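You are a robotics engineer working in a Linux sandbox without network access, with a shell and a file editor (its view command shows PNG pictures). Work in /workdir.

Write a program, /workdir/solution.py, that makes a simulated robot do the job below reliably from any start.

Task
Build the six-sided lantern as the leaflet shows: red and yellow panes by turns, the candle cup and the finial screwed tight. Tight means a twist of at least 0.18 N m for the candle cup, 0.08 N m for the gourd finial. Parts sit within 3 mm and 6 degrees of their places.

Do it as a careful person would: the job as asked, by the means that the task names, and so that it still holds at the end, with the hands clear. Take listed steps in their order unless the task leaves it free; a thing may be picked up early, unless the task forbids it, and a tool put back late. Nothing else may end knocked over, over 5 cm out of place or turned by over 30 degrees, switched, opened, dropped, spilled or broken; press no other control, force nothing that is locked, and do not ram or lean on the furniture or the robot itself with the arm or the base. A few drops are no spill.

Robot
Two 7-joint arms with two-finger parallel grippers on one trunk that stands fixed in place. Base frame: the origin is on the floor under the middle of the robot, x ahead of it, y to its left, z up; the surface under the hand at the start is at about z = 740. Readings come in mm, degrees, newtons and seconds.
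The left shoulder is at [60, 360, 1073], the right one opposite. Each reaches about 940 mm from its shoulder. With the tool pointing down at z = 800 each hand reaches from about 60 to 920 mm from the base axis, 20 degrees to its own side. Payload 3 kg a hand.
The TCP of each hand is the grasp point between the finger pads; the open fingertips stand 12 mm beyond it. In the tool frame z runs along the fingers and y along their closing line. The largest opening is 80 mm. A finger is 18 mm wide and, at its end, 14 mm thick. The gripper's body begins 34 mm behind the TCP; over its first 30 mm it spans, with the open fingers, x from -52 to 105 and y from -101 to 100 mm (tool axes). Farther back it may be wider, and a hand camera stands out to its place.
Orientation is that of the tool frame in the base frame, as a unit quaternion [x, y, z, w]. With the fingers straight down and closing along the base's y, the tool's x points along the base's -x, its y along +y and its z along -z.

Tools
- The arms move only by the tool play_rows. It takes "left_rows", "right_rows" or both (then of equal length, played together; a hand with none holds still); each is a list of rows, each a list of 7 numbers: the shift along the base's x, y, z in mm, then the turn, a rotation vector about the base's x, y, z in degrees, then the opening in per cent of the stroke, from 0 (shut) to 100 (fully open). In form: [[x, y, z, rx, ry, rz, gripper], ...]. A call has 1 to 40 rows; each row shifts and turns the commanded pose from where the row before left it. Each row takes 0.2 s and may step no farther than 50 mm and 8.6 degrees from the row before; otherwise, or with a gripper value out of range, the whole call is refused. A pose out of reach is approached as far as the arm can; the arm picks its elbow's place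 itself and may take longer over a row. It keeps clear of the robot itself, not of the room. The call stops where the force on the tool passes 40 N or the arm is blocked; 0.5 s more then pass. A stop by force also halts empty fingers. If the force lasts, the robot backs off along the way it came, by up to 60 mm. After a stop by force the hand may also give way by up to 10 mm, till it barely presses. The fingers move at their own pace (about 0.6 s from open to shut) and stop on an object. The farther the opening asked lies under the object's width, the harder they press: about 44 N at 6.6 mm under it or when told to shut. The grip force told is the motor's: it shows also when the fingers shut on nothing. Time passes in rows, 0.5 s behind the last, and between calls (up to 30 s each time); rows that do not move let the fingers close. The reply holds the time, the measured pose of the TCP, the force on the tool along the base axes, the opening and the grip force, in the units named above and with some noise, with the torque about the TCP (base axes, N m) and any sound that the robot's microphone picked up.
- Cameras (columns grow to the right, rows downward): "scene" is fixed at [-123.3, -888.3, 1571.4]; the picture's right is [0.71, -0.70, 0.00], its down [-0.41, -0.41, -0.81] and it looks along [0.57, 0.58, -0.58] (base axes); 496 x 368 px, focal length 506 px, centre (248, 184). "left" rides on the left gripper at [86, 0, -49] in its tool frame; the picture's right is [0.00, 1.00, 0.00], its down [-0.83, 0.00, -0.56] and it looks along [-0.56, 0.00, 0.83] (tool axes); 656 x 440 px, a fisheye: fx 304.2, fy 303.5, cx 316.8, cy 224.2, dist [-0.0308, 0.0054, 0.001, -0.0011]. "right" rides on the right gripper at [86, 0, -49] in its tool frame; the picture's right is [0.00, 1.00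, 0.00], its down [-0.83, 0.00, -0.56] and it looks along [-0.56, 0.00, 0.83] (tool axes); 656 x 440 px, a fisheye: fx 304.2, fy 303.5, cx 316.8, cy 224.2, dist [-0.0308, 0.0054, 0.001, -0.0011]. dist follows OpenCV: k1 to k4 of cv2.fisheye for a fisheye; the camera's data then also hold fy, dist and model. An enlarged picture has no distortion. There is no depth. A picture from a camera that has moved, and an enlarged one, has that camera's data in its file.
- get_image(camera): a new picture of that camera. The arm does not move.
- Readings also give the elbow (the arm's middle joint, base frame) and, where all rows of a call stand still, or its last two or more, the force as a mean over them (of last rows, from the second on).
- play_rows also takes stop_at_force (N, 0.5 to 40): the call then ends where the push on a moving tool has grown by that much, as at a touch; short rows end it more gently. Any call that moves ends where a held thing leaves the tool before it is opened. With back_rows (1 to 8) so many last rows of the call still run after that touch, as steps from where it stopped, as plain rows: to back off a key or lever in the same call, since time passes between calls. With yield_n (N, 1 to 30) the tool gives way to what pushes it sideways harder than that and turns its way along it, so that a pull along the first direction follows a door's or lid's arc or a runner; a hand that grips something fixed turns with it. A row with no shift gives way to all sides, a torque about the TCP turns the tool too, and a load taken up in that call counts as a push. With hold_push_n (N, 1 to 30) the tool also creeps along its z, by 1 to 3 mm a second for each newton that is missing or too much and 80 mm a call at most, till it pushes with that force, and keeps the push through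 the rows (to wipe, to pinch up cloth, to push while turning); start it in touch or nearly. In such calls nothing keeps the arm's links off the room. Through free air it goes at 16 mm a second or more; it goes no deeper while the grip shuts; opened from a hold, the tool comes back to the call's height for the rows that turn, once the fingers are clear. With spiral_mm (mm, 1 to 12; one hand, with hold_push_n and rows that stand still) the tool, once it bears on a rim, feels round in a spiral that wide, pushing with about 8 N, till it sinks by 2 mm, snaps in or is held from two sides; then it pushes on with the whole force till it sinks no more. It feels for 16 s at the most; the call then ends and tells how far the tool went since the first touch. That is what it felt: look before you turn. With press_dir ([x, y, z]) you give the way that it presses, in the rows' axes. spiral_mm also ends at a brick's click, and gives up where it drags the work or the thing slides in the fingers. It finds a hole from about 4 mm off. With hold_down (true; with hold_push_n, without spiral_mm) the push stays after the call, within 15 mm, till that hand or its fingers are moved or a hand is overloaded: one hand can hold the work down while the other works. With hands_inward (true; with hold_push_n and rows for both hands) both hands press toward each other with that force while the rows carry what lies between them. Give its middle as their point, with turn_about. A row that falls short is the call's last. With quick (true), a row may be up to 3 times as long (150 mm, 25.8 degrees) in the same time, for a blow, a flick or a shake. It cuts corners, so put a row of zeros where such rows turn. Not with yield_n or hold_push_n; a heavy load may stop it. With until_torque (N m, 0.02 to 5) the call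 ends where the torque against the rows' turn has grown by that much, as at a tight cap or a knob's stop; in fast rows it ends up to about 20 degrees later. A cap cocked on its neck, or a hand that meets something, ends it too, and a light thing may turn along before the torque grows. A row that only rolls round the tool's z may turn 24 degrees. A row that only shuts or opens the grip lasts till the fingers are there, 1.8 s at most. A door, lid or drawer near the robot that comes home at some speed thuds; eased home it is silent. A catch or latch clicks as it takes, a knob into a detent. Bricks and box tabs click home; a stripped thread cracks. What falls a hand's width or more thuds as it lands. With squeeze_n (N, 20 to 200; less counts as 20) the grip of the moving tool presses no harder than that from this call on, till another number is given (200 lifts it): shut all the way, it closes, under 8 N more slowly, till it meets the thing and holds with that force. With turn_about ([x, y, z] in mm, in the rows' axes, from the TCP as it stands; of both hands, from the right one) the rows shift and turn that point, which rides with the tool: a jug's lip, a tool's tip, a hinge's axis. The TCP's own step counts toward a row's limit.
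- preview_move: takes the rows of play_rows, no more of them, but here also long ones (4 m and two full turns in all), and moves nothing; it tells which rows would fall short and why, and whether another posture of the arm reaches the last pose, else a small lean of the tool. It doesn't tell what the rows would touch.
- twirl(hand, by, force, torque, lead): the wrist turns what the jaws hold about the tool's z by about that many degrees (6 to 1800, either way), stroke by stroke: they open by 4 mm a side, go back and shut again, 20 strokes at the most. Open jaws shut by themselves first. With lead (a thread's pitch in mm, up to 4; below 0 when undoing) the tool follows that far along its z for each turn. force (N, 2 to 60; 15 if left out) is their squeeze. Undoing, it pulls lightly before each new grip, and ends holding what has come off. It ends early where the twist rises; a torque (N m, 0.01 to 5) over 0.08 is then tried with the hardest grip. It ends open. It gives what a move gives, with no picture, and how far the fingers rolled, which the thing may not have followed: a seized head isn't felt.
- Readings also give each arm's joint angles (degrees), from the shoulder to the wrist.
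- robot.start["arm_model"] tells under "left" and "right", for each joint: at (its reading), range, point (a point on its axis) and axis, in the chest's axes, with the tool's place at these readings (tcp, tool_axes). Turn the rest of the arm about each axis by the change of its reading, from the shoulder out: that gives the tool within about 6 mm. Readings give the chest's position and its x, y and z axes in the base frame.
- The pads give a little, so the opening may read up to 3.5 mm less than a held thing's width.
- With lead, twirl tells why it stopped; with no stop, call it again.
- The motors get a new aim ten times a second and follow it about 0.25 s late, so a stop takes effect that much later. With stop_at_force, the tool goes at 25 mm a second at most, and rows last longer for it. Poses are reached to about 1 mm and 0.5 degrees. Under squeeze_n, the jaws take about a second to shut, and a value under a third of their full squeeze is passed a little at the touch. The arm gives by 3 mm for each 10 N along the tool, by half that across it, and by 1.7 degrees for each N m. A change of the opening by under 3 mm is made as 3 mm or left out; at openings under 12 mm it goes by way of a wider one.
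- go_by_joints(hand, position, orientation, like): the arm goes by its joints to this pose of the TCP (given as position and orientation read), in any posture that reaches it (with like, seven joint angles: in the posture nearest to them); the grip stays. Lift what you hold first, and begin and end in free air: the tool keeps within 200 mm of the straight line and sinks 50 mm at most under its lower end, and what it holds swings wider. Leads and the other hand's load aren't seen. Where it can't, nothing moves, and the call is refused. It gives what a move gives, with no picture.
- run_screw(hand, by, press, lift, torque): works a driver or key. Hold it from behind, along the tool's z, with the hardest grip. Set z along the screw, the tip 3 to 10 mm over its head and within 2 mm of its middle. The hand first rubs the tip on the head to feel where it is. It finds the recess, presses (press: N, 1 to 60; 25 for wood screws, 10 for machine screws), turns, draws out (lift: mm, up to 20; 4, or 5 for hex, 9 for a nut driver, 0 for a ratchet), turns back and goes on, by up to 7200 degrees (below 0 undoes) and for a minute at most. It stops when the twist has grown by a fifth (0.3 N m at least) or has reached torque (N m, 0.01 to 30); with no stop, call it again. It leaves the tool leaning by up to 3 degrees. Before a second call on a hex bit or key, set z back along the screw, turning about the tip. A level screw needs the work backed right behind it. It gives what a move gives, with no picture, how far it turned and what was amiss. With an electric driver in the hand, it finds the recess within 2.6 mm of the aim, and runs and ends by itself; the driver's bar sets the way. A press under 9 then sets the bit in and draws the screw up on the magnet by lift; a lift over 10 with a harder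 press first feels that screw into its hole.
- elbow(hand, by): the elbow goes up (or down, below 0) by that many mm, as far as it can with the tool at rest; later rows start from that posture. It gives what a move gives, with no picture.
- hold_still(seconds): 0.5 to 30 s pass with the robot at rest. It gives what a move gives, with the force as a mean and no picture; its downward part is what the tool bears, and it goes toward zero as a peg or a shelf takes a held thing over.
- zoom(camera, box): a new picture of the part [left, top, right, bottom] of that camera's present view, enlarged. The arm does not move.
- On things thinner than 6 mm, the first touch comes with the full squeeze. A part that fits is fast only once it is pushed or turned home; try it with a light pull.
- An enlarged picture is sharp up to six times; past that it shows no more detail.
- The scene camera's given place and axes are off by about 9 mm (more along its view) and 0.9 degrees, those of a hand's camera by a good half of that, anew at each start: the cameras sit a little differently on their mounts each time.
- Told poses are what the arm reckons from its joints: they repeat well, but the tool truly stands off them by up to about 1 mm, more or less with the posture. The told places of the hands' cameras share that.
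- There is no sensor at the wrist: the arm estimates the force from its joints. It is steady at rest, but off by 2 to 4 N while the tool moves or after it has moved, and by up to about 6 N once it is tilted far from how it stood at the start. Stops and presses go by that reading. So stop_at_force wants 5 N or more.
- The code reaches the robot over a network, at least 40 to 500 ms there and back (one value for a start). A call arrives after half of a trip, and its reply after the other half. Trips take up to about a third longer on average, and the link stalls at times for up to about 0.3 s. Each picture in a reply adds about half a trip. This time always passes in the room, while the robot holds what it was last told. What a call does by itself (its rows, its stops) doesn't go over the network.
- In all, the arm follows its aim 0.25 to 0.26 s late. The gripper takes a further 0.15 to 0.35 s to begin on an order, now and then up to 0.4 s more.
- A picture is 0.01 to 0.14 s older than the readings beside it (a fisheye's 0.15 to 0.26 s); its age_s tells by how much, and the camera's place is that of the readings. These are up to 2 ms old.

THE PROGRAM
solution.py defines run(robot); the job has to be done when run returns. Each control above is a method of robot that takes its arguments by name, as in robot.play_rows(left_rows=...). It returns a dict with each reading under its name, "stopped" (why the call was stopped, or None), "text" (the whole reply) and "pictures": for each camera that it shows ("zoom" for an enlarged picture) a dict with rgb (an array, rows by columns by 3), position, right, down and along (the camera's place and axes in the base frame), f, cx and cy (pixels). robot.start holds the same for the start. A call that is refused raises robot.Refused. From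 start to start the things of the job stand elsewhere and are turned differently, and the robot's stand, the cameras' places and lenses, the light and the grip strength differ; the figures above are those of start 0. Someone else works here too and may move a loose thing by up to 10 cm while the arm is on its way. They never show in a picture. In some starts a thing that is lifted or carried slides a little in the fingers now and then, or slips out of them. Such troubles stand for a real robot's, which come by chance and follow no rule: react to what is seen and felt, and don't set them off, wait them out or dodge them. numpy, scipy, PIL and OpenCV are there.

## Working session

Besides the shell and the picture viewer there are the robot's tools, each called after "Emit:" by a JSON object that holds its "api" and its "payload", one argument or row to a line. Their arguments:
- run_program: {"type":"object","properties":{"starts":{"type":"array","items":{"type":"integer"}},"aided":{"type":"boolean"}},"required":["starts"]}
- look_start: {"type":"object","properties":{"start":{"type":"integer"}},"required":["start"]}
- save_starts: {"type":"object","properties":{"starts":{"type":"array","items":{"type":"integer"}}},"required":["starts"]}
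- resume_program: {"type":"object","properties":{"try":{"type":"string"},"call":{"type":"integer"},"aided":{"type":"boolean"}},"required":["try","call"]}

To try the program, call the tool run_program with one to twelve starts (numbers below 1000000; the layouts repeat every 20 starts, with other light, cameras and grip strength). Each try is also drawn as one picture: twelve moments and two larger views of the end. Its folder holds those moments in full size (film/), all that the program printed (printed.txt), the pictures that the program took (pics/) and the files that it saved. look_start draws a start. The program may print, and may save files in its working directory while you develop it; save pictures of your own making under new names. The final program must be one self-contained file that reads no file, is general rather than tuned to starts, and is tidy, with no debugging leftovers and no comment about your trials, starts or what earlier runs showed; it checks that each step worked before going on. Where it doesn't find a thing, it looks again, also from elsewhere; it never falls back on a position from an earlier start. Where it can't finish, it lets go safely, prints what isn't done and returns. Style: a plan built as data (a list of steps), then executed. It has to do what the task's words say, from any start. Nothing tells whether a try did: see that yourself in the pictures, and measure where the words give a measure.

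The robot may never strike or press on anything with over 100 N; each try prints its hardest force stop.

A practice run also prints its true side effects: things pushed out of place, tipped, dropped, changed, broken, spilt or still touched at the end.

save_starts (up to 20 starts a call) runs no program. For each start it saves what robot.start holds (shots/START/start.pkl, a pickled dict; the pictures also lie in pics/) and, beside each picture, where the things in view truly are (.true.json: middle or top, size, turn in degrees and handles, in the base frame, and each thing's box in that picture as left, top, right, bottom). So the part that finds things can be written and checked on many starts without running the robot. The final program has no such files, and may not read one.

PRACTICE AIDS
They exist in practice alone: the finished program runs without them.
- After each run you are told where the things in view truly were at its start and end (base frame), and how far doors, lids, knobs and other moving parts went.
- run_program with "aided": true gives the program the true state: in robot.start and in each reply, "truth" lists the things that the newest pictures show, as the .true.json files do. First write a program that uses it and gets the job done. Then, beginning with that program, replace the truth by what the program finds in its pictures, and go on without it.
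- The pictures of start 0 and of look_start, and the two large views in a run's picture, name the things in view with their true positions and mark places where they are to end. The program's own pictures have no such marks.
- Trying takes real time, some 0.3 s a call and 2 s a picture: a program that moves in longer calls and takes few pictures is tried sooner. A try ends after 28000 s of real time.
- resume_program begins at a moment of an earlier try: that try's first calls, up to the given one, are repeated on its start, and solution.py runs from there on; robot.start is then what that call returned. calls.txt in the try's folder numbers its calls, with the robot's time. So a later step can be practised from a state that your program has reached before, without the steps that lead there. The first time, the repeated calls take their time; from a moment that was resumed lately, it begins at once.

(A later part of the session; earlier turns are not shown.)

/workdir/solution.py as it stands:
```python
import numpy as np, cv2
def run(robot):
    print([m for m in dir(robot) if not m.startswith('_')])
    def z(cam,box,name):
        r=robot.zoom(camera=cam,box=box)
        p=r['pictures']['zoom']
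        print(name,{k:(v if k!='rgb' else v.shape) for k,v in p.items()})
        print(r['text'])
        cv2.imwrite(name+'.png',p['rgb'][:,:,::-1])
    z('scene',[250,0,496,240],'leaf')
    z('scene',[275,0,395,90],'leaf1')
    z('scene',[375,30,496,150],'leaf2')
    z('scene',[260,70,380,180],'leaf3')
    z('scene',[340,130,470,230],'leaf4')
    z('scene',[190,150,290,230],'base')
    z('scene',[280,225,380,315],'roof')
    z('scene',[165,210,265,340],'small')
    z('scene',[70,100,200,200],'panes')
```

Emit:
{"api": "run_program", "payload": {
  "starts": [10],
  "aided": true
}}

```text
start 10: the program ran to its end; ended at 5 s after 9 calls; force stops 0; side effects: none; picture: runs/002_start10/film.png
truly, at the start (base frame, mm): lantern base middle [627.0, 46.0, 763.0], turned -90.0 degrees; drip pan middle [489.0, 15.0, 746.0], turned -96.0 degrees; battery candle middle [435.0, -90.0, 775.0], turned -126.0 degrees; red lantern pane middle [439.0, 309.0, 806.0], turned -63.0 degrees; yellow lantern pane middle [498.0, 340.0, 806.0], turned -63.0 degrees; red lantern pane middle [472.0, 245.0, 806.0], turned -63.0 degrees; yellow lantern pane middle [531.0, 276.0, 806.0], turned -63.0 degrees; red lantern pane middle [564.0, 212.0, 806.0], turned -63.0 degrees; yellow lantern pane middle [505.0, 181.0, 806.0], turned -63.0 degrees; lantern roof middle [632.0, -210.0, 772.0], turned -68.0 degrees; candle cup middle [454.0, -185.0, 757.0], turned -84.0 degrees; gourd finial middle [504.0, -118.0, 753.0], turned -174.0 degrees; panel holder middle [496.0, 258.0, 750.0], turned -63.0 degrees; steel infuser middle [553.0, -380.0, 759.0], turned -90.0 degrees; small pitcher middle [448.0, -410.0, 771.0], turned -110.0 degrees; leaflet middle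 [895.0, -21.0, 873.0], turned -84.0 degrees
truly, at the end (base frame, mm): lantern base middle [627.0, 46.0, 763.0], turned -90.0 degrees; drip pan middle [489.0, 15.0, 746.0], turned -96.0 degrees; battery candle middle [435.0, -90.0, 775.0], turned -126.0 degrees; red lantern pane middle [439.0, 309.0, 806.0], turned -63.0 degrees; yellow lantern pane middle [498.0, 340.0, 806.0], turned -63.0 degrees; red lantern pane middle [472.0, 245.0, 806.0], turned -63.0 degrees; yellow lantern pane middle [531.0, 276.0, 806.0], turned -63.0 degrees; red lantern pane middle [564.0, 212.0, 806.0], turned -63.0 degrees; yellow lantern pane middle [505.0, 181.0, 806.0], turned -63.0 degrees; lantern roof middle [632.0, -210.0, 772.0], turned -68.0 degrees; candle cup middle [454.0, -185.0, 757.0], turned -84.0 degrees; gourd finial middle [504.0, -118.0, 753.0], turned -174.0 degrees; panel holder middle [496.0, 258.0, 750.0], turned -63.0 degrees; steel infuser middle [553.0, -380.0, 759.0], turned -90.0 degrees; small pitcher middle [448.0, -410.0, 771.0], turned -110.0 degrees; leaflet middle [895.0, -21.0, 873.0], turned -84.0 degrees
has an f, cx and cy of its own
leaf1 {'position': array([ 197.6, -509.5, 1519.5]), 'right': array([ 0.7804, -0.6253,  0.    ]), 'down': array([-0.4627, -0.5775, -0.6726]), 'along': array([ 0.4206,  0.5249, -0.74  ]), 'f': 2067.1, 'cx': -107.7, 'cy': 752.4, 'age_s': 0.035, 'rgb': (368, 496, 3)}
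4.09 times; it has an f, cx and cy of its own
leaf2 {'position': array([ 197.6, -509.5, 1519.5]), 'right': array([ 0.7804, -0.6253,  0.    ]), 'down': array([-0.4627, -0.5775, -0.6726]), 'along': array([ 0.4206,  0.5249, -0.74  ]), 'f': 1550.3, 'cx': -264.5, 'cy': 472.3, 'age_s': 0.025, 'rgb': (368, 496, 3)}
3.07 times; it has an f, cx and cy of its own
leaf3 {'position': array([ 197.6, -509.5, 1519.5]), 'right': array([ 0.7804, -0.6253,  0.    ]), 'down': array([-0.4627, -0.5775, -0.6726]), 'along': array([ 0.4206,  0.5249, -0.74  ]), 'f': 1691.2, 'cx': 7.1, 'cy': 381.4, 'age_s': 0.029, 'rgb': (368, 496, 3)}
3.35 times; it has an f, cx and cy of its own
leaf4 {'position': array([ 197.6, -509.5, 1519.5]), 'right': array([ 0.7804, -0.6253,  0.    ]), 'down': array([-0.4627, -0.5775, -0.6726]), 'along': array([ 0.4206,  0.5249, -0.74  ]), 'f': 1860.4, 'cx': -329.8, 'cy': 198.7, 'age_s': 0.03, 'rgb': (368, 496, 3)}
3.68 times; it has an f, cx and cy of its own
base {'position': array([ 197.6, -509.5, 1519.5]), 'right': array([ 0.7804, -0.6253,  0.    ]), 'down': array([-0.4627, -0.5775, -0.6726]), 'along': array([ 0.4206,  0.5249, -0.74  ]), 'f': 2325.5, 'cx': 284.8, 'cy': 156.4, 'age_s': 0.03, 'rgb': (368, 496, 3)}
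4.60 times; it has an f, cx and cy of its own
roof {'position': array([ 197.6, -509.5, 1519.5]), 'right': array([ 0.7804, -0.6253,  0.    ]), 'down': array([-0.4627, -0.5775, -0.6726]), 'along': array([ 0.4206,  0.5249, -0.74  ]), 'f': 2067.1, 'cx': -87.3, 'cy': -167.6, 'age_s': 0.02, 'rgb': (368, 496, 3)}
4.09 times; it has an f, cx and cy of its own
small {'position': array([ 197.6, -509.5, 1519.5]), 'right': array([ 0.7804, -0.6253,  0.    ]), 'down': array([-0.4627, -0.5775, -0.6726]), 'along': array([ 0.4206,  0.5249, -0.74  ]), 'f': 1431.1, 'cx': 341.4, 'cy': -73.6, 'age_s': 0.021, 'rgb': (368, 496, 3)}
2.83 times; it has an f, cx and cy of its own
panes {'position': array([ 197.6, -509.5, 1519.5]), 'right': array([ 0.7804, -0.6253,  0.    ]), 'down': array([-0.4627, -0.5775, -0.6726]), 'along': array([ 0.4206,  0.5249, -0.74  ]), 'f': 1860.4, 'cx': 663.8, 'cy': 309.1, 'age_s': 0.045, 'rgb': (368, 496, 3)}
3.68 times; it has an f, cx and cy of its own
```

```bash
cd /workdir; ls -R runs/002_start10; head -30 runs/002_start10/printed.txt | cut -c1-400; cat runs/002_start10/calls.txt; cd runs/002_start10; python3 -c "
import cv2,numpy as np,glob
import os
f=lambda n: cv2.imread(glob.glob('**/'+n+'.png',recursive=True)[0])
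a=np.vstack([np.hstack([f('leaf1'),f('leaf2')]),np.hstack([f('leaf3'),f('leaf4')])])
cv2.imwrite('/tmp/l.png',cv2.resize(a,None,fx=1.5,fy=1.5,interpolation=cv2.INTER_CUBIC))
a=np.vstack([np.hstack([f('base'),f('roof')]),np.hstack([f('small'),f('panes')])])
cv2.imwrite('/tmp/p.png',cv2.resize(a,None,fx=1.5,fy=1.5,interpolation=cv2.INTER_CUBIC))
"
```

```text
runs/002_start10:
base.png
calls.txt
film
film.png
leaf.png
leaf1.png
leaf2.png
leaf3.png
leaf4.png
panes.png
pics
printed.txt
roof.png
small.png
solution.py

runs/002_start10/film:
00_0s.png
01_0s.png
02_0s.png
03_0s.png
04_0s.png
05_0s.png
06_5s.png
07_5s.png
08_5s.png
09_5s.png
10_5s.png
11_5s.png

runs/002_start10/pics:
000_left.json
000_left.png
000_right.json
000_right.png
000_scene.json
000_scene.png
001_zoom.json
001_zoom.png
002_zoom.json
002_zoom.png
003_zoom.json
003_zoom.png
004_zoom.json
004_zoom.png
005_zoom.json
005_zoom.png
006_zoom.json
006_zoom.png
007_zoom.json
007_zoom.png
008_zoom.json
008_zoom.png
009_zoom.json
009_zoom.png
['Refused', 'start']
leaf {'position': array([ 197.6, -509.5, 1519.5]), 'right': array([ 0.7804, -0.6253,  0.    ]), 'down': array([-0.4627, -0.5775, -0.6726]), 'along': array([ 0.4206,  0.5249, -0.74  ]), 'f': 775.2, 'cx': 115.7, 'cy': 282.1, 'age_s': 0.044, 'rgb': (368, 496, 3)}
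1.53 times; it has an f, cx and cy of its own
leaf1 {'position': array([ 197.6, -509.5, 1519.5]), 'right': array([ 0.7804, -0.6253,  0.    ]), 'down': array([-0.4627, -0.5775, -0.6726]), 'along': array([ 0.4206,  0.5249, -0.74  ]), 'f': 2067.1, 'cx': -107.7, 'cy': 752.4, 'age_s': 0.035, 'rgb': (368, 496, 3)}
4.09 times; it has an f, cx and cy of its own
leaf2 {'position': array([ 197.6, -509.5, 1519.5]), 'right': array([ 0.7804, -0.6253,  0.    ]), 'down': array([-0.4627, -0.5775, -0.6726]), 'along': array([ 0.4206,  0.5249, -0.74  ]), 'f': 1550.3, 'cx': -264.5, 'cy': 472.3, 'age_s': 0.025, 'rgb': (368, 496, 3)}
3.07 times; it has an f, cx and cy of its own
leaf3 {'position': array([ 197.6, -509.5, 1519.5]), 'right': array([ 0.7804, -0.6253,  0.    ]), 'down': array([-0.4627, -0.5775, -0.6726]), 'along': array([ 0.4206,  0.5249, -0.74  ]), 'f': 1691.2, 'cx': 7.1, 'cy': 381.4, 'age_s': 0.029, 'rgb': (368, 496, 3)}
3.35 times; it has an f, cx and cy of its own
leaf4 {'position': array([ 197.6, -509.5, 1519.5]), 'right': array([ 0.7804, -0.6253,  0.    ]), 'down': array([-0.4627, -0.5775, -0.6726]), 'along': array([ 0.4206,  0.5249, -0.74  ]), 'f': 1860.4, 'cx': -329.8, 'cy': 198.7, 'age_s': 0.03, 'rgb': (368, 496, 3)}
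3.68 times; it has an f, cx and cy of its own
base {'position': array([ 197.6, -509.5, 1519.5]), 'right': array([ 0.7804, -0.6253,  0.    ]), 'down': array([-0.4627, -0.5775, -0.6726]), 'along': array([ 0.4206,  0.5249, -0.74  ]), 'f': 2325.5, 'cx': 284.8, 'cy': 156.4, 'age_s': 0.03, 'rgb': (368, 496, 3)}
4.60 times; it has an f, cx and cy of its own
roof {'position': array([ 197.6, -509.5, 1519.5]), 'right': array([ 0.7804, -0.6253,  0.    ]), 'down': array([-0.4627, -0.5775, -0.6726]), 'along': array([ 0.4206,  0.5249, -0.74  ]), 'f': 2067.1, 'cx': -87.3, 'cy': -167.6, 'age_s': 0.02, 'rgb': (368, 496, 3)}
4.09 times; it has an f, cx and cy of its own
small {'position': array([ 197.6, -509.5, 1519.5]), 'right': array([ 0.7804, -0.6253,  0.    ]), 'down': array([-0.4627, -0.5775, -0.6726]), 'along': array([ 0.4206,  0.5249, -0.74  ]), 'f': 1431.1, 'cx': 341.4, 'cy': -73.6, 'age_s': 0.021, 'rgb': (368, 496, 3)}
2.83 times; it has an f, cx and cy of its own
panes {'position': array([ 197.6, -509.5, 1519.5]), 'right': array([ 0.7804, -0.6253,  0.    ]), 'down': array([-0.4627, -0.5775, -0.6726]), 'along': array([ 0.4206,  0.5249, -0.74  ]), 'f': 1860.4, 'cx': 663.8, 'cy': 309.1, 'age_s': 0.045, 'rgb': (368, 496, 3)}
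3.68 times; it has an f, cx and cy of its own
1 0.2 s zoom
2 0.8 s zoom
3 1.4 s zoom
4 2.0 s zoom
5 2.6 s zoom
6 3.2 s zoom
7 3.8 s zoom
8 4.3 s zoom
9 4.9 s zoom
```

View /tmp/l.png

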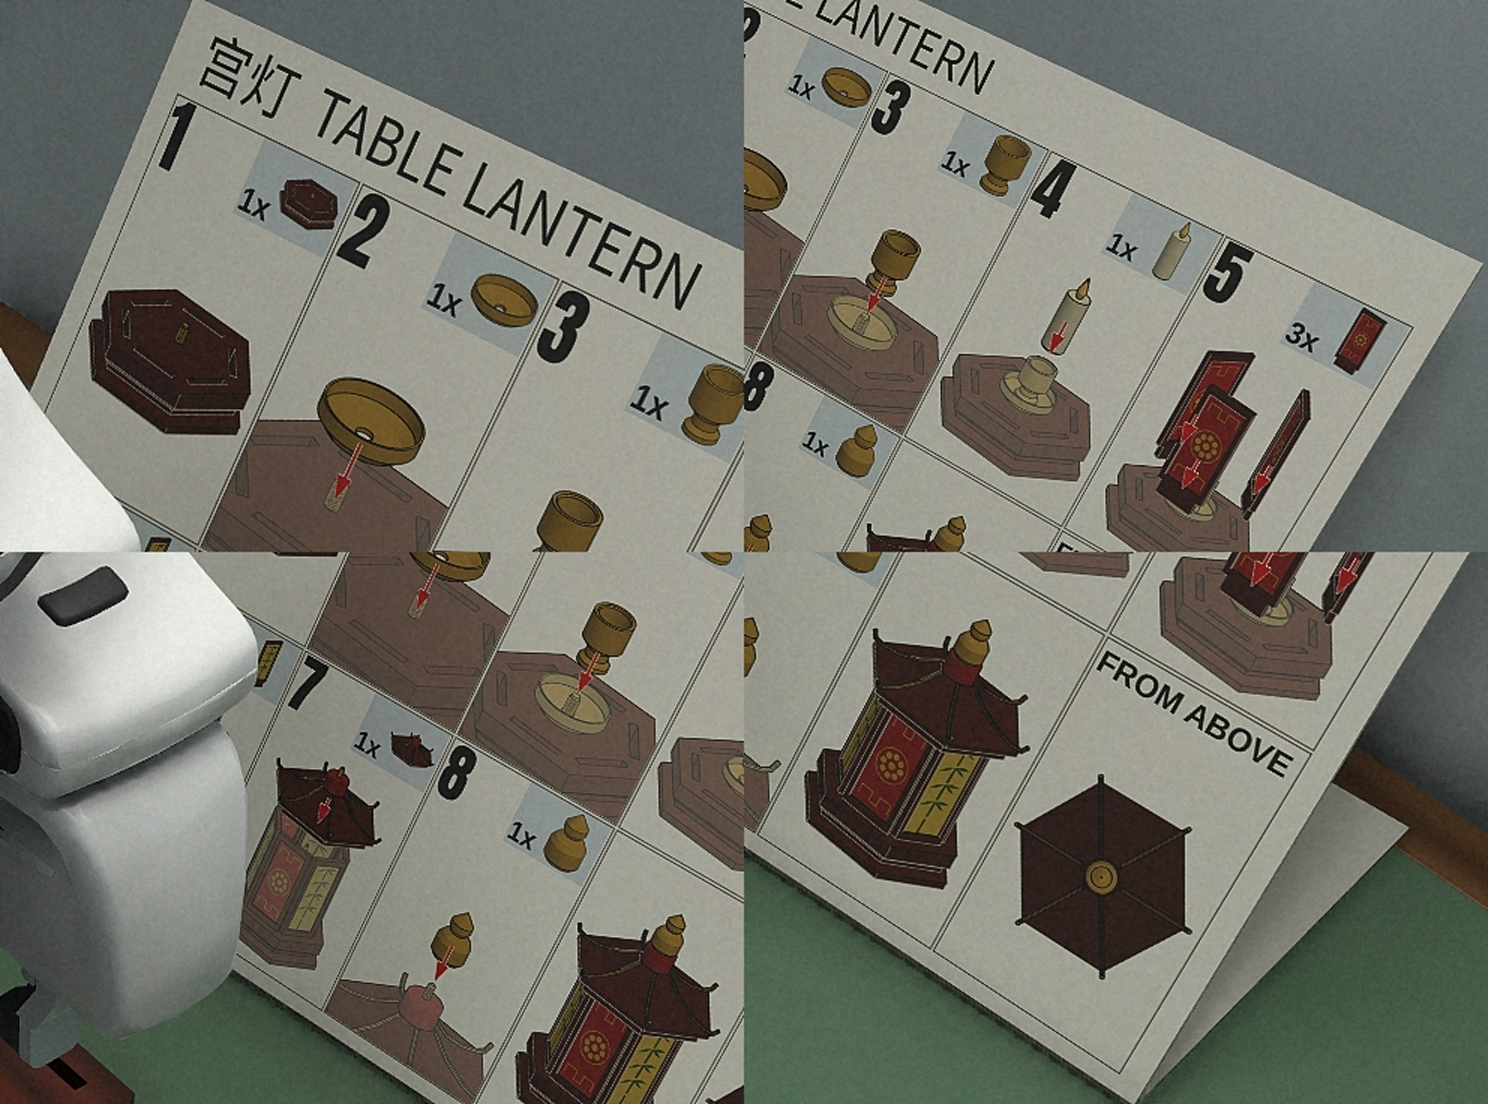

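View /tmp/p.png

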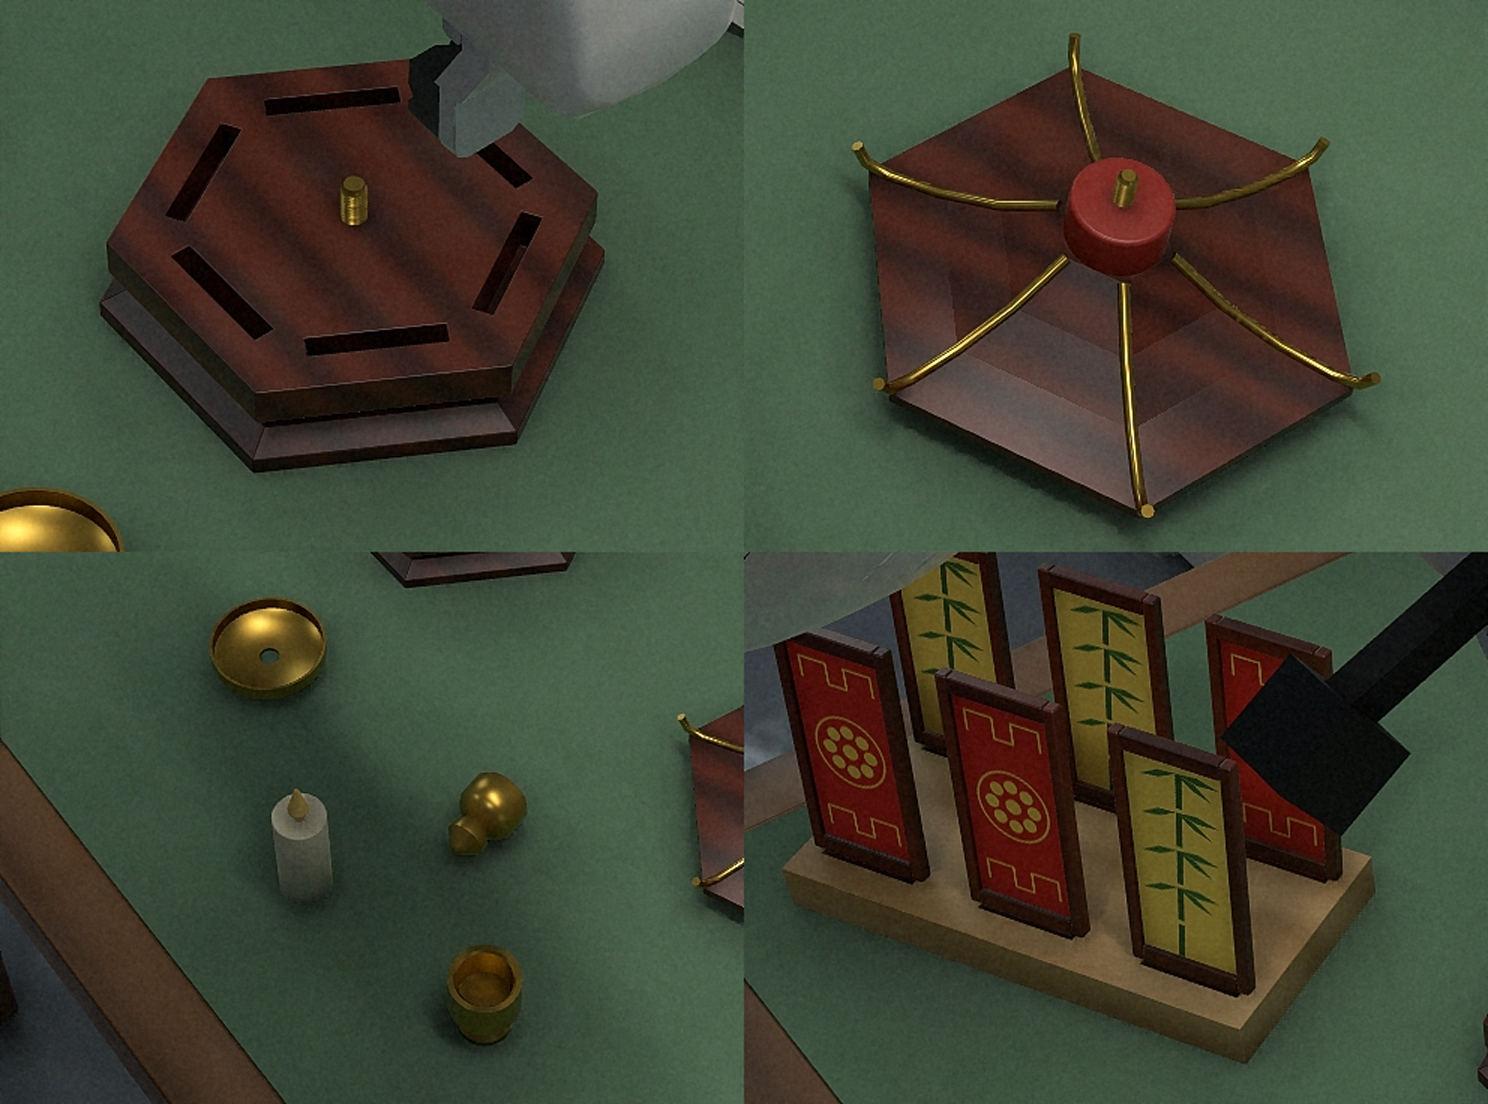

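View /workdir/runs/002_start10/film.png

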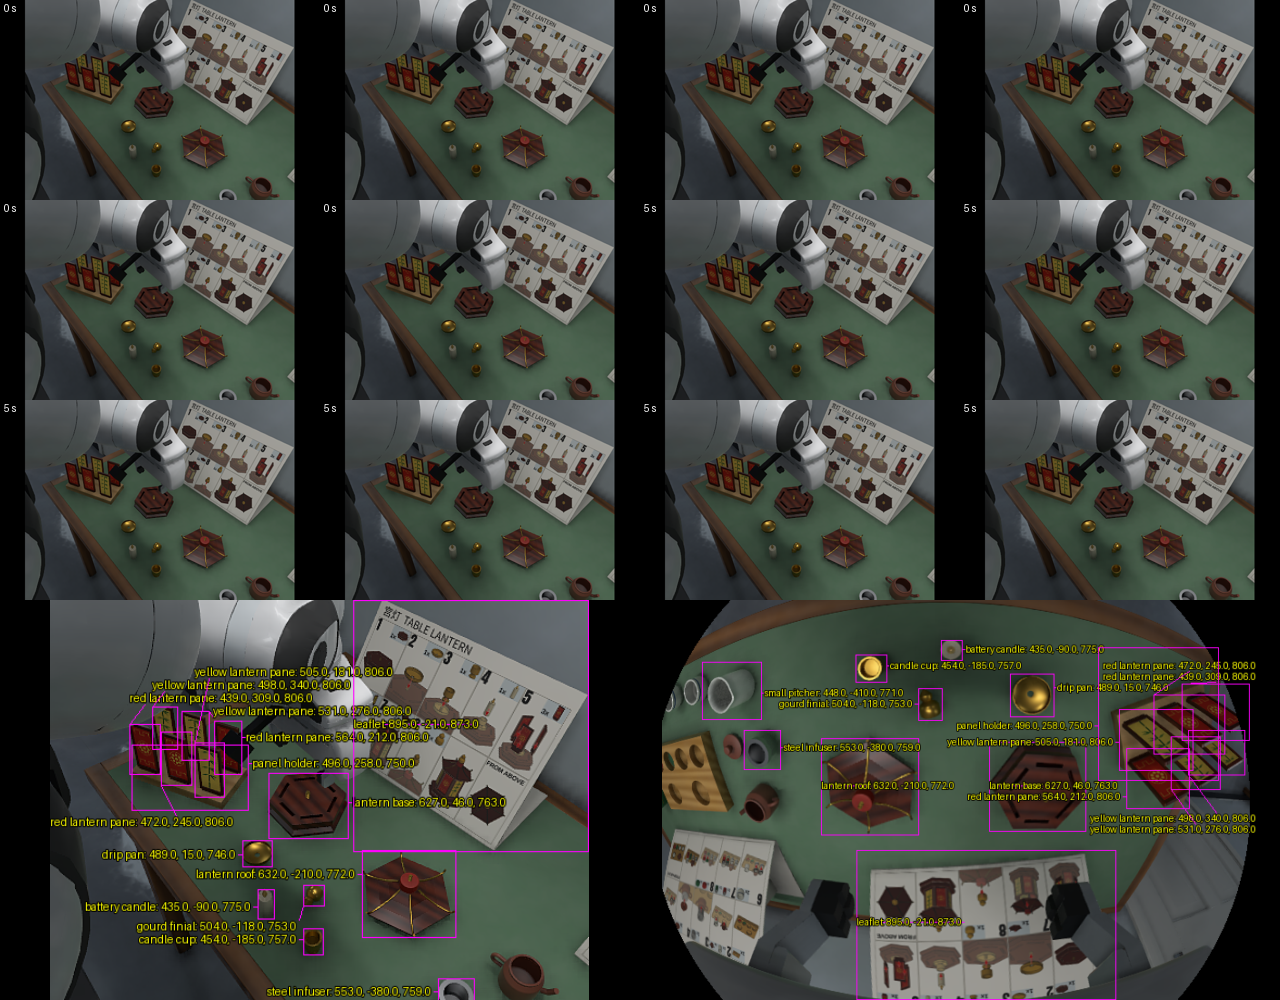

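```bash
mkdir -p /workdir/dev; cd /workdir; cat > dev/lib0.py <<'E'
import numpy as np, cv2, pickle, time
from scipy.spatial.transform import Rotation as Rot
DOWN=np.diag([-1.,1,-1])
def rz(a): return Rot.from_euler('z',a,degrees=True).as_matrix()
def ry(a): return Rot.from_euler('y',a,degrees=True).as_matrix()
def rx(a): return Rot.from_euler('x',a,degrees=True).as_matrix()
def down(yaw,pitch=0,roll=0): return rz(yaw)@ry(pitch)@rx(roll)@DOWN
class B:
    def __init__(s,robot):
        s.r=robot; s.last=robot.start; s.log=[]
        s.grip={h:min(100,robot.start[h+'_grip_width']/0.8+0.2) for h in('left','right')}
    def call(s,name,**k):
        r=getattr(s.r,name)(**k)
        if 'left_position' in r: s.last=r
        return r
    def pose(s,h): return np.array(s.last[h+'_position']),Rot.from_quat(s.last[h+'_orientation']).as_matrix()
    def rows(s,h,p,R,step=40,rstep=8):
        p0,R0=s.pose(h)
        d=np.array(p,float)-p0; rv=Rot.from_matrix(R@R0.T).as_rotvec(degrees=True)
        n=int(max(1,np.ceil(np.linalg.norm(d)/step),np.ceil(np.linalg.norm(rv)/rstep)))
        return [list(d/n)+list(rv/n)+[s.grip[h]]]*n
    def go(s,h,p,R=None,step=40,rstep=8,still=1,**k):
        if R is None: R=s.pose(h)[1]
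        rows=s.rows(h,p,R,step,rstep)+[[0]*6+[s.grip[h]]]*still
        while rows:
            r=s.call('play_rows',**{h+'_rows':[[float(v) for v in x] for x in rows[:40]]},**k); rows=rows[40:]
            if r['stopped']: break
        p1,R1=s.pose(h)
        print(f"go {h} t={r['t']} to {np.round(p,1)} err {np.round(p1-p,1)} {np.round(Rot.from_matrix(R1@R.T).as_rotvec(degrees=True),2)} F {r[h+'_wrist_force']} T {r[h+'_torque']} w {r[h+'_grip_width']} stop {r['stopped']}")
        return r
    def fingers(s,h,mm,**k):
        s.grip[h]=mm/0.8
        r=s.call('play_rows',**{h+'_rows':[[0]*6+[s.grip[h]]]*3},**k)
        print('fingers',h,mm,'->',r[h+'_grip_width'],r[h+'_gripper_force'],r[h+'_wrist_force'],r['t'])
        return r
    def snap(s,h,name=None):
        r=s.call('get_image',camera=h); s.keep(r,h,h,name); return r
    def keep(s,r,key,h,name):
        p=dict(r['pictures'][key]); p['name']=name; p['hand']=h; p['truth']=r.get('truth')
        if h!='scene': p['tool']=s.pose(h); p['width']=s.last[h+'_grip_width']
        s.log.append(p)
        if name: cv2.imwrite(name+'.png',p['rgb'][:,:,::-1])
    def zoom(s,h,box,name=None):
        r=s.call('zoom',camera=h,box=[int(round(v)) for v in box]); s.keep(r,'zoom',h,name); return r
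    def cam(s,h):
        p,R=s.pose(h); st=s.r.start; c=st['pictures'][h] if h in st['pictures'] else None
        A=np.array([[0,1,0],[-.8265,0,-.563],[-.563,0,.8265]]).T
        return p+R@np.array([86.6,0,-49]),R@A
    def pix(s,h,X):
        c,A=s.cam(h); v=A.T@(np.array(X)-c); th=np.arctan2(np.hypot(*v[:2]),v[2]); d=th*(1-.0308*th**2+.0054*th**4)
        return np.array([316.8,224.2])+304*d*v[:2]/max(1e-9,np.hypot(*v[:2])),np.linalg.norm(v)
    def zoom_at(s,h,X,rad,name=None):
        u,d=s.pix(h,X); a=304*rad/d
        return s.zoom(h,[max(0,u[0]-a*1.49),max(0,u[1]-a),min(656,u[0]+a*1.49),min(440,u[1]+a)],name)
    def save(s): pickle.dump(s.log,open('log.pkl','wb'))
    def truth(s,name):
        return [t for t in s.last.get('truth') or s.r.start['truth'] if name in t['name']]
def view_pose(X,dist,R):
    c=np.array(X,float)-dist*(R@np.array([-.563,0,.8265]))
    return c-R@np.array([86.6,0,-49])
E
cat dev/lib0.py > solution.py; cat >> solution.py <<'E'
def run(robot):
    b=B(robot)
    print(robot.start['truth'][:2])
    base=np.array([627,46,774.])
    R=down(0,34)
    print(R[:,2])
    b.go('left',[481,369,1068],down(0))
    r=b.go('right',view_pose(base,220,R),R)
    print(r.keys(), r['pictures'].keys()); print(r['text'])
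    r=b.snap('right','a0'); print(r.keys()); print(r['text'])
    r=b.zoom_at('right',base,80,'a1'); print({k:v for k,v in r['pictures']['zoom'].items() if k!='rgb'},r['pictures']['zoom']['rgb'].shape, r.keys())
    r=b.zoom('right',[100,300,220,400],'a2'); print({k:v for k,v in r['pictures']['zoom'].items() if k!='rgb'},r['pictures']['zoom']['rgb'].shape)
    R=down(0)
    b.go('right',view_pose(base,200,R),R)
    b.snap('right','b0'); b.zoom_at('right',base,70,'b1')
    b.fingers('right',0); b.snap('right','c0'); b.zoom_at('right',b.pose('right')[0],20,'c1')
    b.fingers('right',80)
    for nm,X,rad in [('pan',[489,15,746],32),('candle',[435,-90,775],42),('fin',[504,-118,753],25),('cup',[454,-185,757],25),('roof',[632,-210,772],70)]:
        b.go('right',view_pose(X,200,R),R)
        b.zoom_at('right',X,rad,nm)
    print(robot.preview_move(right_rows=[[0,0,0,0,0,170,100]]))
    print(robot.preview_move(right_rows=[[400,0,0,0,0,0,100]]))
    b.save()
E
```

```text
(no output)
```

Emit:
{"api": "run_program", "payload": {
  "starts": [10],
  "aided": true
}}

```text
start 10: the program ran to its end; ended at 28 s after 24 calls; force stops 0; side effects: none; picture: runs/003_start10/film.png
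truly, at the start (base frame, mm): lantern base middle [627.0, 46.0, 763.0], turned -90.0 degrees; drip pan middle [489.0, 15.0, 746.0], turned -96.0 degrees; battery candle middle [435.0, -90.0, 775.0], turned -126.0 degrees; red lantern pane middle [439.0, 309.0, 806.0], turned -63.0 degrees; yellow lantern pane middle [498.0, 340.0, 806.0], turned -63.0 degrees; red lantern pane middle [472.0, 245.0, 806.0], turned -63.0 degrees; yellow lantern pane middle [531.0, 276.0, 806.0], turned -63.0 degrees; red lantern pane middle [564.0, 212.0, 806.0], turned -63.0 degrees; yellow lantern pane middle [505.0, 181.0, 806.0], turned -63.0 degrees; lantern roof middle [632.0, -210.0, 772.0], turned -68.0 degrees; candle cup middle [454.0, -185.0, 757.0], turned -84.0 degrees; gourd finial middle [504.0, -118.0, 753.0], turned -174.0 degrees; panel holder middle [496.0, 258.0, 750.0], turned -63.0 degrees; steel infuser middle [553.0, -380.0, 759.0], turned -90.0 degrees; small pitcher middle [448.0, -410.0, 771.0], turned -110.0 degrees; leaflet middle [895.0, -21.0, 873.0], turned -84.0 degrees
truly, at the end (base frame, mm): lantern base middle [627.0, 46.0, 763.0], turned -90.0 degrees; drip pan middle [489.0, 15.0, 746.0], turned -96.0 degrees; battery candle middle [435.0, -90.0, 775.0], turned -126.0 degrees; red lantern pane middle [439.0, 309.0, 806.0], turned -63.0 degrees; yellow lantern pane middle [498.0, 340.0, 806.0], turned -63.0 degrees; red lantern pane middle [472.0, 245.0, 806.0], turned -63.0 degrees; yellow lantern pane middle [531.0, 276.0, 806.0], turned -63.0 degrees; red lantern pane middle [564.0, 212.0, 806.0], turned -63.0 degrees; yellow lantern pane middle [505.0, 181.0, 806.0], turned -63.0 degrees; lantern roof middle [632.0, -210.0, 772.0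], turned -68.0 degrees; candle cup middle [454.0, -185.0, 757.0], turned -84.0 degrees; gourd finial middle [504.0, -118.0, 753.0], turned -174.0 degrees; steel infuser middle [553.0, -380.0, 759.0], turned -90.0 degrees; small clay pot middle [653.0, -419.0, 765.0], turned -78.0 degrees; small pitcher middle [448.0, -410.0, 771.0], turned -110.0 degrees; clay pot lid middle [548.0, -465.0, 753.0], turned -90.0 degrees
right hand would fall short': 'row 1 (row 1: the arm is stretched; short by 155.0 mm and 0.0 degrees; no clear posture reaches the last pose from here)', 'truth': [{'name': 'lantern base', 'centre': [627.0, 46.0, 763.0], 'size': [152.0, 132.0, 46.0], 'yaw': -90.0, 'tilt': 0, 'foot_top_z': [740.0, 786.0]}, {'name': 'drip pan', 'centre': [489.0, 15.0, 746.0], 'size': [52.0, 52.0, 12.0], 'yaw': -96.0, 'tilt': 0, 'foot_top_z': [740.0, 752.0]}, {'name': 'battery candle', 'centre': [435.0, -90.0, 775.0], 'size': [22.0, 22.0, 70.0], 'yaw': -126.0, 'tilt': 0, 'foot_top_z': [740.0, 810.0]}, {'name': 'red lantern pane', 'centre': [439.0, 309.0, 806.0], 'size': [50.0, 6.0, 119.0], 'yaw': -63.0, 'tilt': 6, 'foot_top_z': [746.0, 865.0]}, {'name': 'yellow lantern pane', 'centre': [498.0, 340.0, 806.0], 'size': [50.0, 6.0, 119.0], 'yaw': -63.0, 'tilt': 6, 'foot_top_z': [746.0, 865.0]}, {'name': 'red lantern pane', 'centre': [472.0, 245.0, 806.0], 'size': [50.0, 6.0, 119.0], 'yaw': -63.0, 'tilt': 6, 'foot_top_z': [746.0, 865.0]}, {'name': 'yellow lantern pane', 'centre': [531.0, 276.0, 806.0], 'size': [50.0, 6.0, 119.0], 'yaw': -63.0, 'tilt': 6, 'foot_top_z': [746.0, 865.0]}, {'name': 'red lantern pane', 'centre': [564.0, 212.0, 806.0], 'size': [50.0, 6.0, 119.0], 'yaw': -63.0, 'tilt': 6, 'foot_top_z': [746.0, 865.0]}, {'name': 'yellow lantern pane', 'centre': [505.0, 181.0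, 806.0], 'size': [50.0, 6.0, 119.0], 'yaw': -63.0, 'tilt': 6, 'foot_top_z': [746.0, 865.0]}, {'name': 'lantern roof', 'centre': [632.0, -210.0, 772.0], 'size': [152.0, 132.0, 64.0], 'yaw': -68.0, 'tilt': 0, 'foot_top_z': [740.0, 804.0]}, {'name': 'candle cup', 'centre': [454.0, -185.0, 757.0], 'size': [30.0, 30.0, 34.0], 'yaw': -84.0, 'tilt': 0, 'foot_top_z': [740.0, 774.0]}, {'name': 'gourd finial', 'centre': [504.0, -118.0, 753.0], 'size': [27.0, 27.0, 38.0], 'yaw': -174.0, 'tilt': 90, 'foot_top_z': [740.0, 767.0]}, {'name': 'steel infuser', 'centre': [553.0, -380.0, 759.0], 'size': [48.0, 48.0, 39.0], 'yaw': -90.0, 'tilt': 0, 'foot_top_z': [740.0, 779.0]}, {'name': 'small clay pot', 'centre': [653.0, -419.0, 765.0], 'size': [101.0, 58.0, 50.0], 'yaw': -78.0, 'tilt': 0, 'foot_top_z': [740.0, 790.0]}, {'name': 'small pitcher', 'centre': [448.0, -410.0, 771.0], 'size': [54.0, 54.0, 62.0], 'yaw': -110.0, 'tilt': 0, 'foot_top_z': [740.0, 802.0]}, {'name': 'clay pot lid', 'centre': [548.0, -465.0, 753.0], 'size': [48.0, 48.0, 26.0], 'yaw': -90.0, 'tilt': 0, 'foot_top_z': [740.0, 766.0]}], 'pictures': {}}
```

```bash
cd /workdir; cat > dev/mont.py <<'E'
import sys,cv2,numpy as np,glob,os
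# mont.py dir cols scale names...
d=sys.argv[1]; cols=int(sys.argv[2]); sc=float(sys.argv[3]); ims=[]
for n in sys.argv[4:]:
    for f in sorted(glob.glob(os.path.join(d,n if n.endswith(('.png','.jpg')) else n+'.png'))):
        i=cv2.imread(f); i=cv2.resize(i,(int(656*sc),int(440*sc)),interpolation=cv2.INTER_AREA if sc<1 else cv2.INTER_CUBIC)
        g=float(os.environ.get('G',0.75)); i=(255*(i/255.)**g).astype(np.uint8)
        cv2.putText(i,os.path.basename(f)[:-4],(3,14),0,0.45,(255,255,0),1); ims.append(i)
while len(ims)%cols: ims.append(ims[0]*0)
cv2.imwrite('/tmp/m.png',np.vstack([np.hstack(ims[r:r+cols]) for r in range(0,len(ims),cols)]))
E
cut -c1-330 runs/003_start10/printed.txt; python3 dev/mont.py runs/003_start10 3 1 a0 a1 a2 b0 b1 c0 c1 pan candle fin cup roof
```

```text
[{'name': 'lantern base', 'centre': [627.0, 46.0, 763.0], 'size': [152.0, 132.0, 46.0], 'yaw': -90.0, 'tilt': 0, 'foot_top_z': [740.0, 786.0]}, {'name': 'drip pan', 'centre': [489.0, 15.0, 746.0], 'size': [52.0, 52.0, 12.0], 'yaw': -96.0, 'tilt': 0, 'foot_top_z': [740.0, 752.0]}]
[-0.5591929   0.         -0.82903757]
go left t=1.5 to [ 481  369 1068] err [-0.1 -0.3 -0.1] [0. 0. 0.] F [2.0, -0.2, 1.2] T [0.13, 0.2, -0.15] w 80.0 stop None
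go right t=4.1 to [670.4  46.  905. ] err [-19.9 -17.5  17.6] [-0.03 -4.45 -0.11] F [0.9, -1.4, -0.3] T [0.24, 0.01, -0.21] w 80.0 stop None
dict_keys(['stopped', 'text', 't', 'left_position', 'left_orientation', 'left_wrist_force', 'left_torque', 'left_grip_width', 'left_gripper_force', 'left_joint angles', 'left_elbow', 'right_position', 'right_orientation', 'right_wrist_force', 'right_torque', 'right_grip_width', 'right_gripper_force', 'right_joint angles', 'right
t: 4.1
left_position: [481.0, 369.0, 1067.8]
left_orientation: [0.0, 1.0, 0.0, 0.0]
left_wrist_force: [2.3, -1.6, -0.2]
left_torque: [0.19, 0.18, -0.09]
left_grip_width: 80.0
left_gripper_force: 0.0
left_joint angles: [-0.5, -21.7, -0.7, 142.0, -0.3, 59.8, -0.9]
left_elbow: [20.1, 360.9, 1396.9]
right_position: [650.5, 28.5, 922.6]
right_orientation: [0.001, 0.967, 0.0, -0.255]
right_wrist_force: [0.9, -1.4, -0.3]
right_torque: [0.24, 0.01, -0.21]
right_grip_width: 80.0
right_gripper_force: 0.0
right_joint angles: [26.2, 66.3, 7.7, 33.8, 7.9, 105.7, 31.5]
right_elbow: [344.1, -208.1, 1124.8]
right hand out of reach, approached as far as the arm can: row 7 (row 7: the arm is stretched; short by 31.0 mm and 4.0 degrees)
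right joints allow a turn about the tool's z of: [90.0, -250.0]
chest position: [0.2, -0.0, 1073.2]
chest axes: [[1.0, 0.0, 0.0001], [0.0, 1.0, 0.0], [-0.0001, 0.0, 1.0]]
dict_keys(['stopped', 'text', 'taken', 'truth', 'pictures'])
taken
{'position': array([ 600.7,   28.5, 1007.7]), 'right': array([ 0.0013,  1.    , -0.0018]), 'down': array([ 0.9968, -0.0012,  0.0798]), 'along': array([ 0.0798, -0.0018, -0.9968]), 'f': 548.5, 'cx': 268.4, 'cy': 301.7, 'age_s': 0.24} (656, 656, 3) dict_keys(['stopped', 'text', '1.80 times; it has an f, cx and cy of its own', 'tru
{'position': array([ 600.7,   28.5, 1007.7]), 'right': array([ 0.0013,  1.    , -0.0017]), 'down': array([ 0.9968, -0.0012,  0.0799]), 'along': array([ 0.0799, -0.0018, -0.9968]), 'f': 906.4, 'cx': 962.8, 'cy': -184.0, 'age_s': 0.241} (656, 656, 3)
go right t=8.0 to [601.   46.  890.3] err [-0.5  0.5 -0.1] [ 0.    0.46 -0.23] F [3.4, 0.3, 0.4] T [-0.03, 0.33, -0.03] w 80.0 stop None
fingers right 0 -> 0.0 24.5 [3.2, 0.3, 0.6] 11.7
fingers right 80 -> 80.0 0.0 [3.3, 0.2, 0.7] 15.1
go right t=16.9 to [463.   15.  862.3] err [-0.1 -0.4  0.4] [ 0.   -0.34  0.34] F [3.2, -0.3, 2.2] T [0.03, 0.32, -0.01] w 80.0 stop None
go right t=19.5 to [409.  -90.  891.3] err [ 0.8  0.5 -0.7] [ 0.23  0.11 -0.11] F [0.7, -0.7, 0.0] T [-0.01, 0.08, -0.14] w 80.0 stop None
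go right t=21.6 to [ 478.  -118.   869.3] err [-0.3  0.2 -0.5] [-0.23 -0.11 -0.11] F [0.3, 0.4, -1.0] T [0.05, 0.03, 0.0] w 80.0 stop None
go right t=23.9 to [ 428.  -185.   873.3] err [-0.5 -0.1  0.1] [ 0.23  0.11 -0.11] F [2.9, 0.8, 0.5] T [0.07, 0.36, -0.13] w 80.0 stop None
go right t=26.7 to [ 606.  -210.   888.3] err [ 0.6 -0.3  0.3] [-0.23  0.11  0.11] F [-0.4, -1.1, 0.4] T [0.15, -0.07, -0.1] w 80.0 stop None
{'stopped': None, 'text': 'every row is in reach', 'every row is in reach': '', 'truth': [{'name': 'lantern base', 'centre': [627.0, 46.0, 763.0], 'size': [152.0, 132.0, 46.0], 'yaw': -90.0, 'tilt': 0, 'foot_top_z': [740.0, 786.0]}, {'name': 'drip pan', 'centre': [489.0, 15.0, 746.0], 'size': [52.0, 52.0, 12.0], 'yaw': -96.0, 't
{'stopped': None, 'text': 'right hand would fall short: row 1 (row 1: the arm is stretched; short by 155.0 mm and 0.0 degrees; no clear posture reaches the last pose from here)', 'right hand would fall short': 'row 1 (row 1: the arm is stretched; short by 155.0 mm and 0.0 degrees; no clear posture reaches the last pose from here
```

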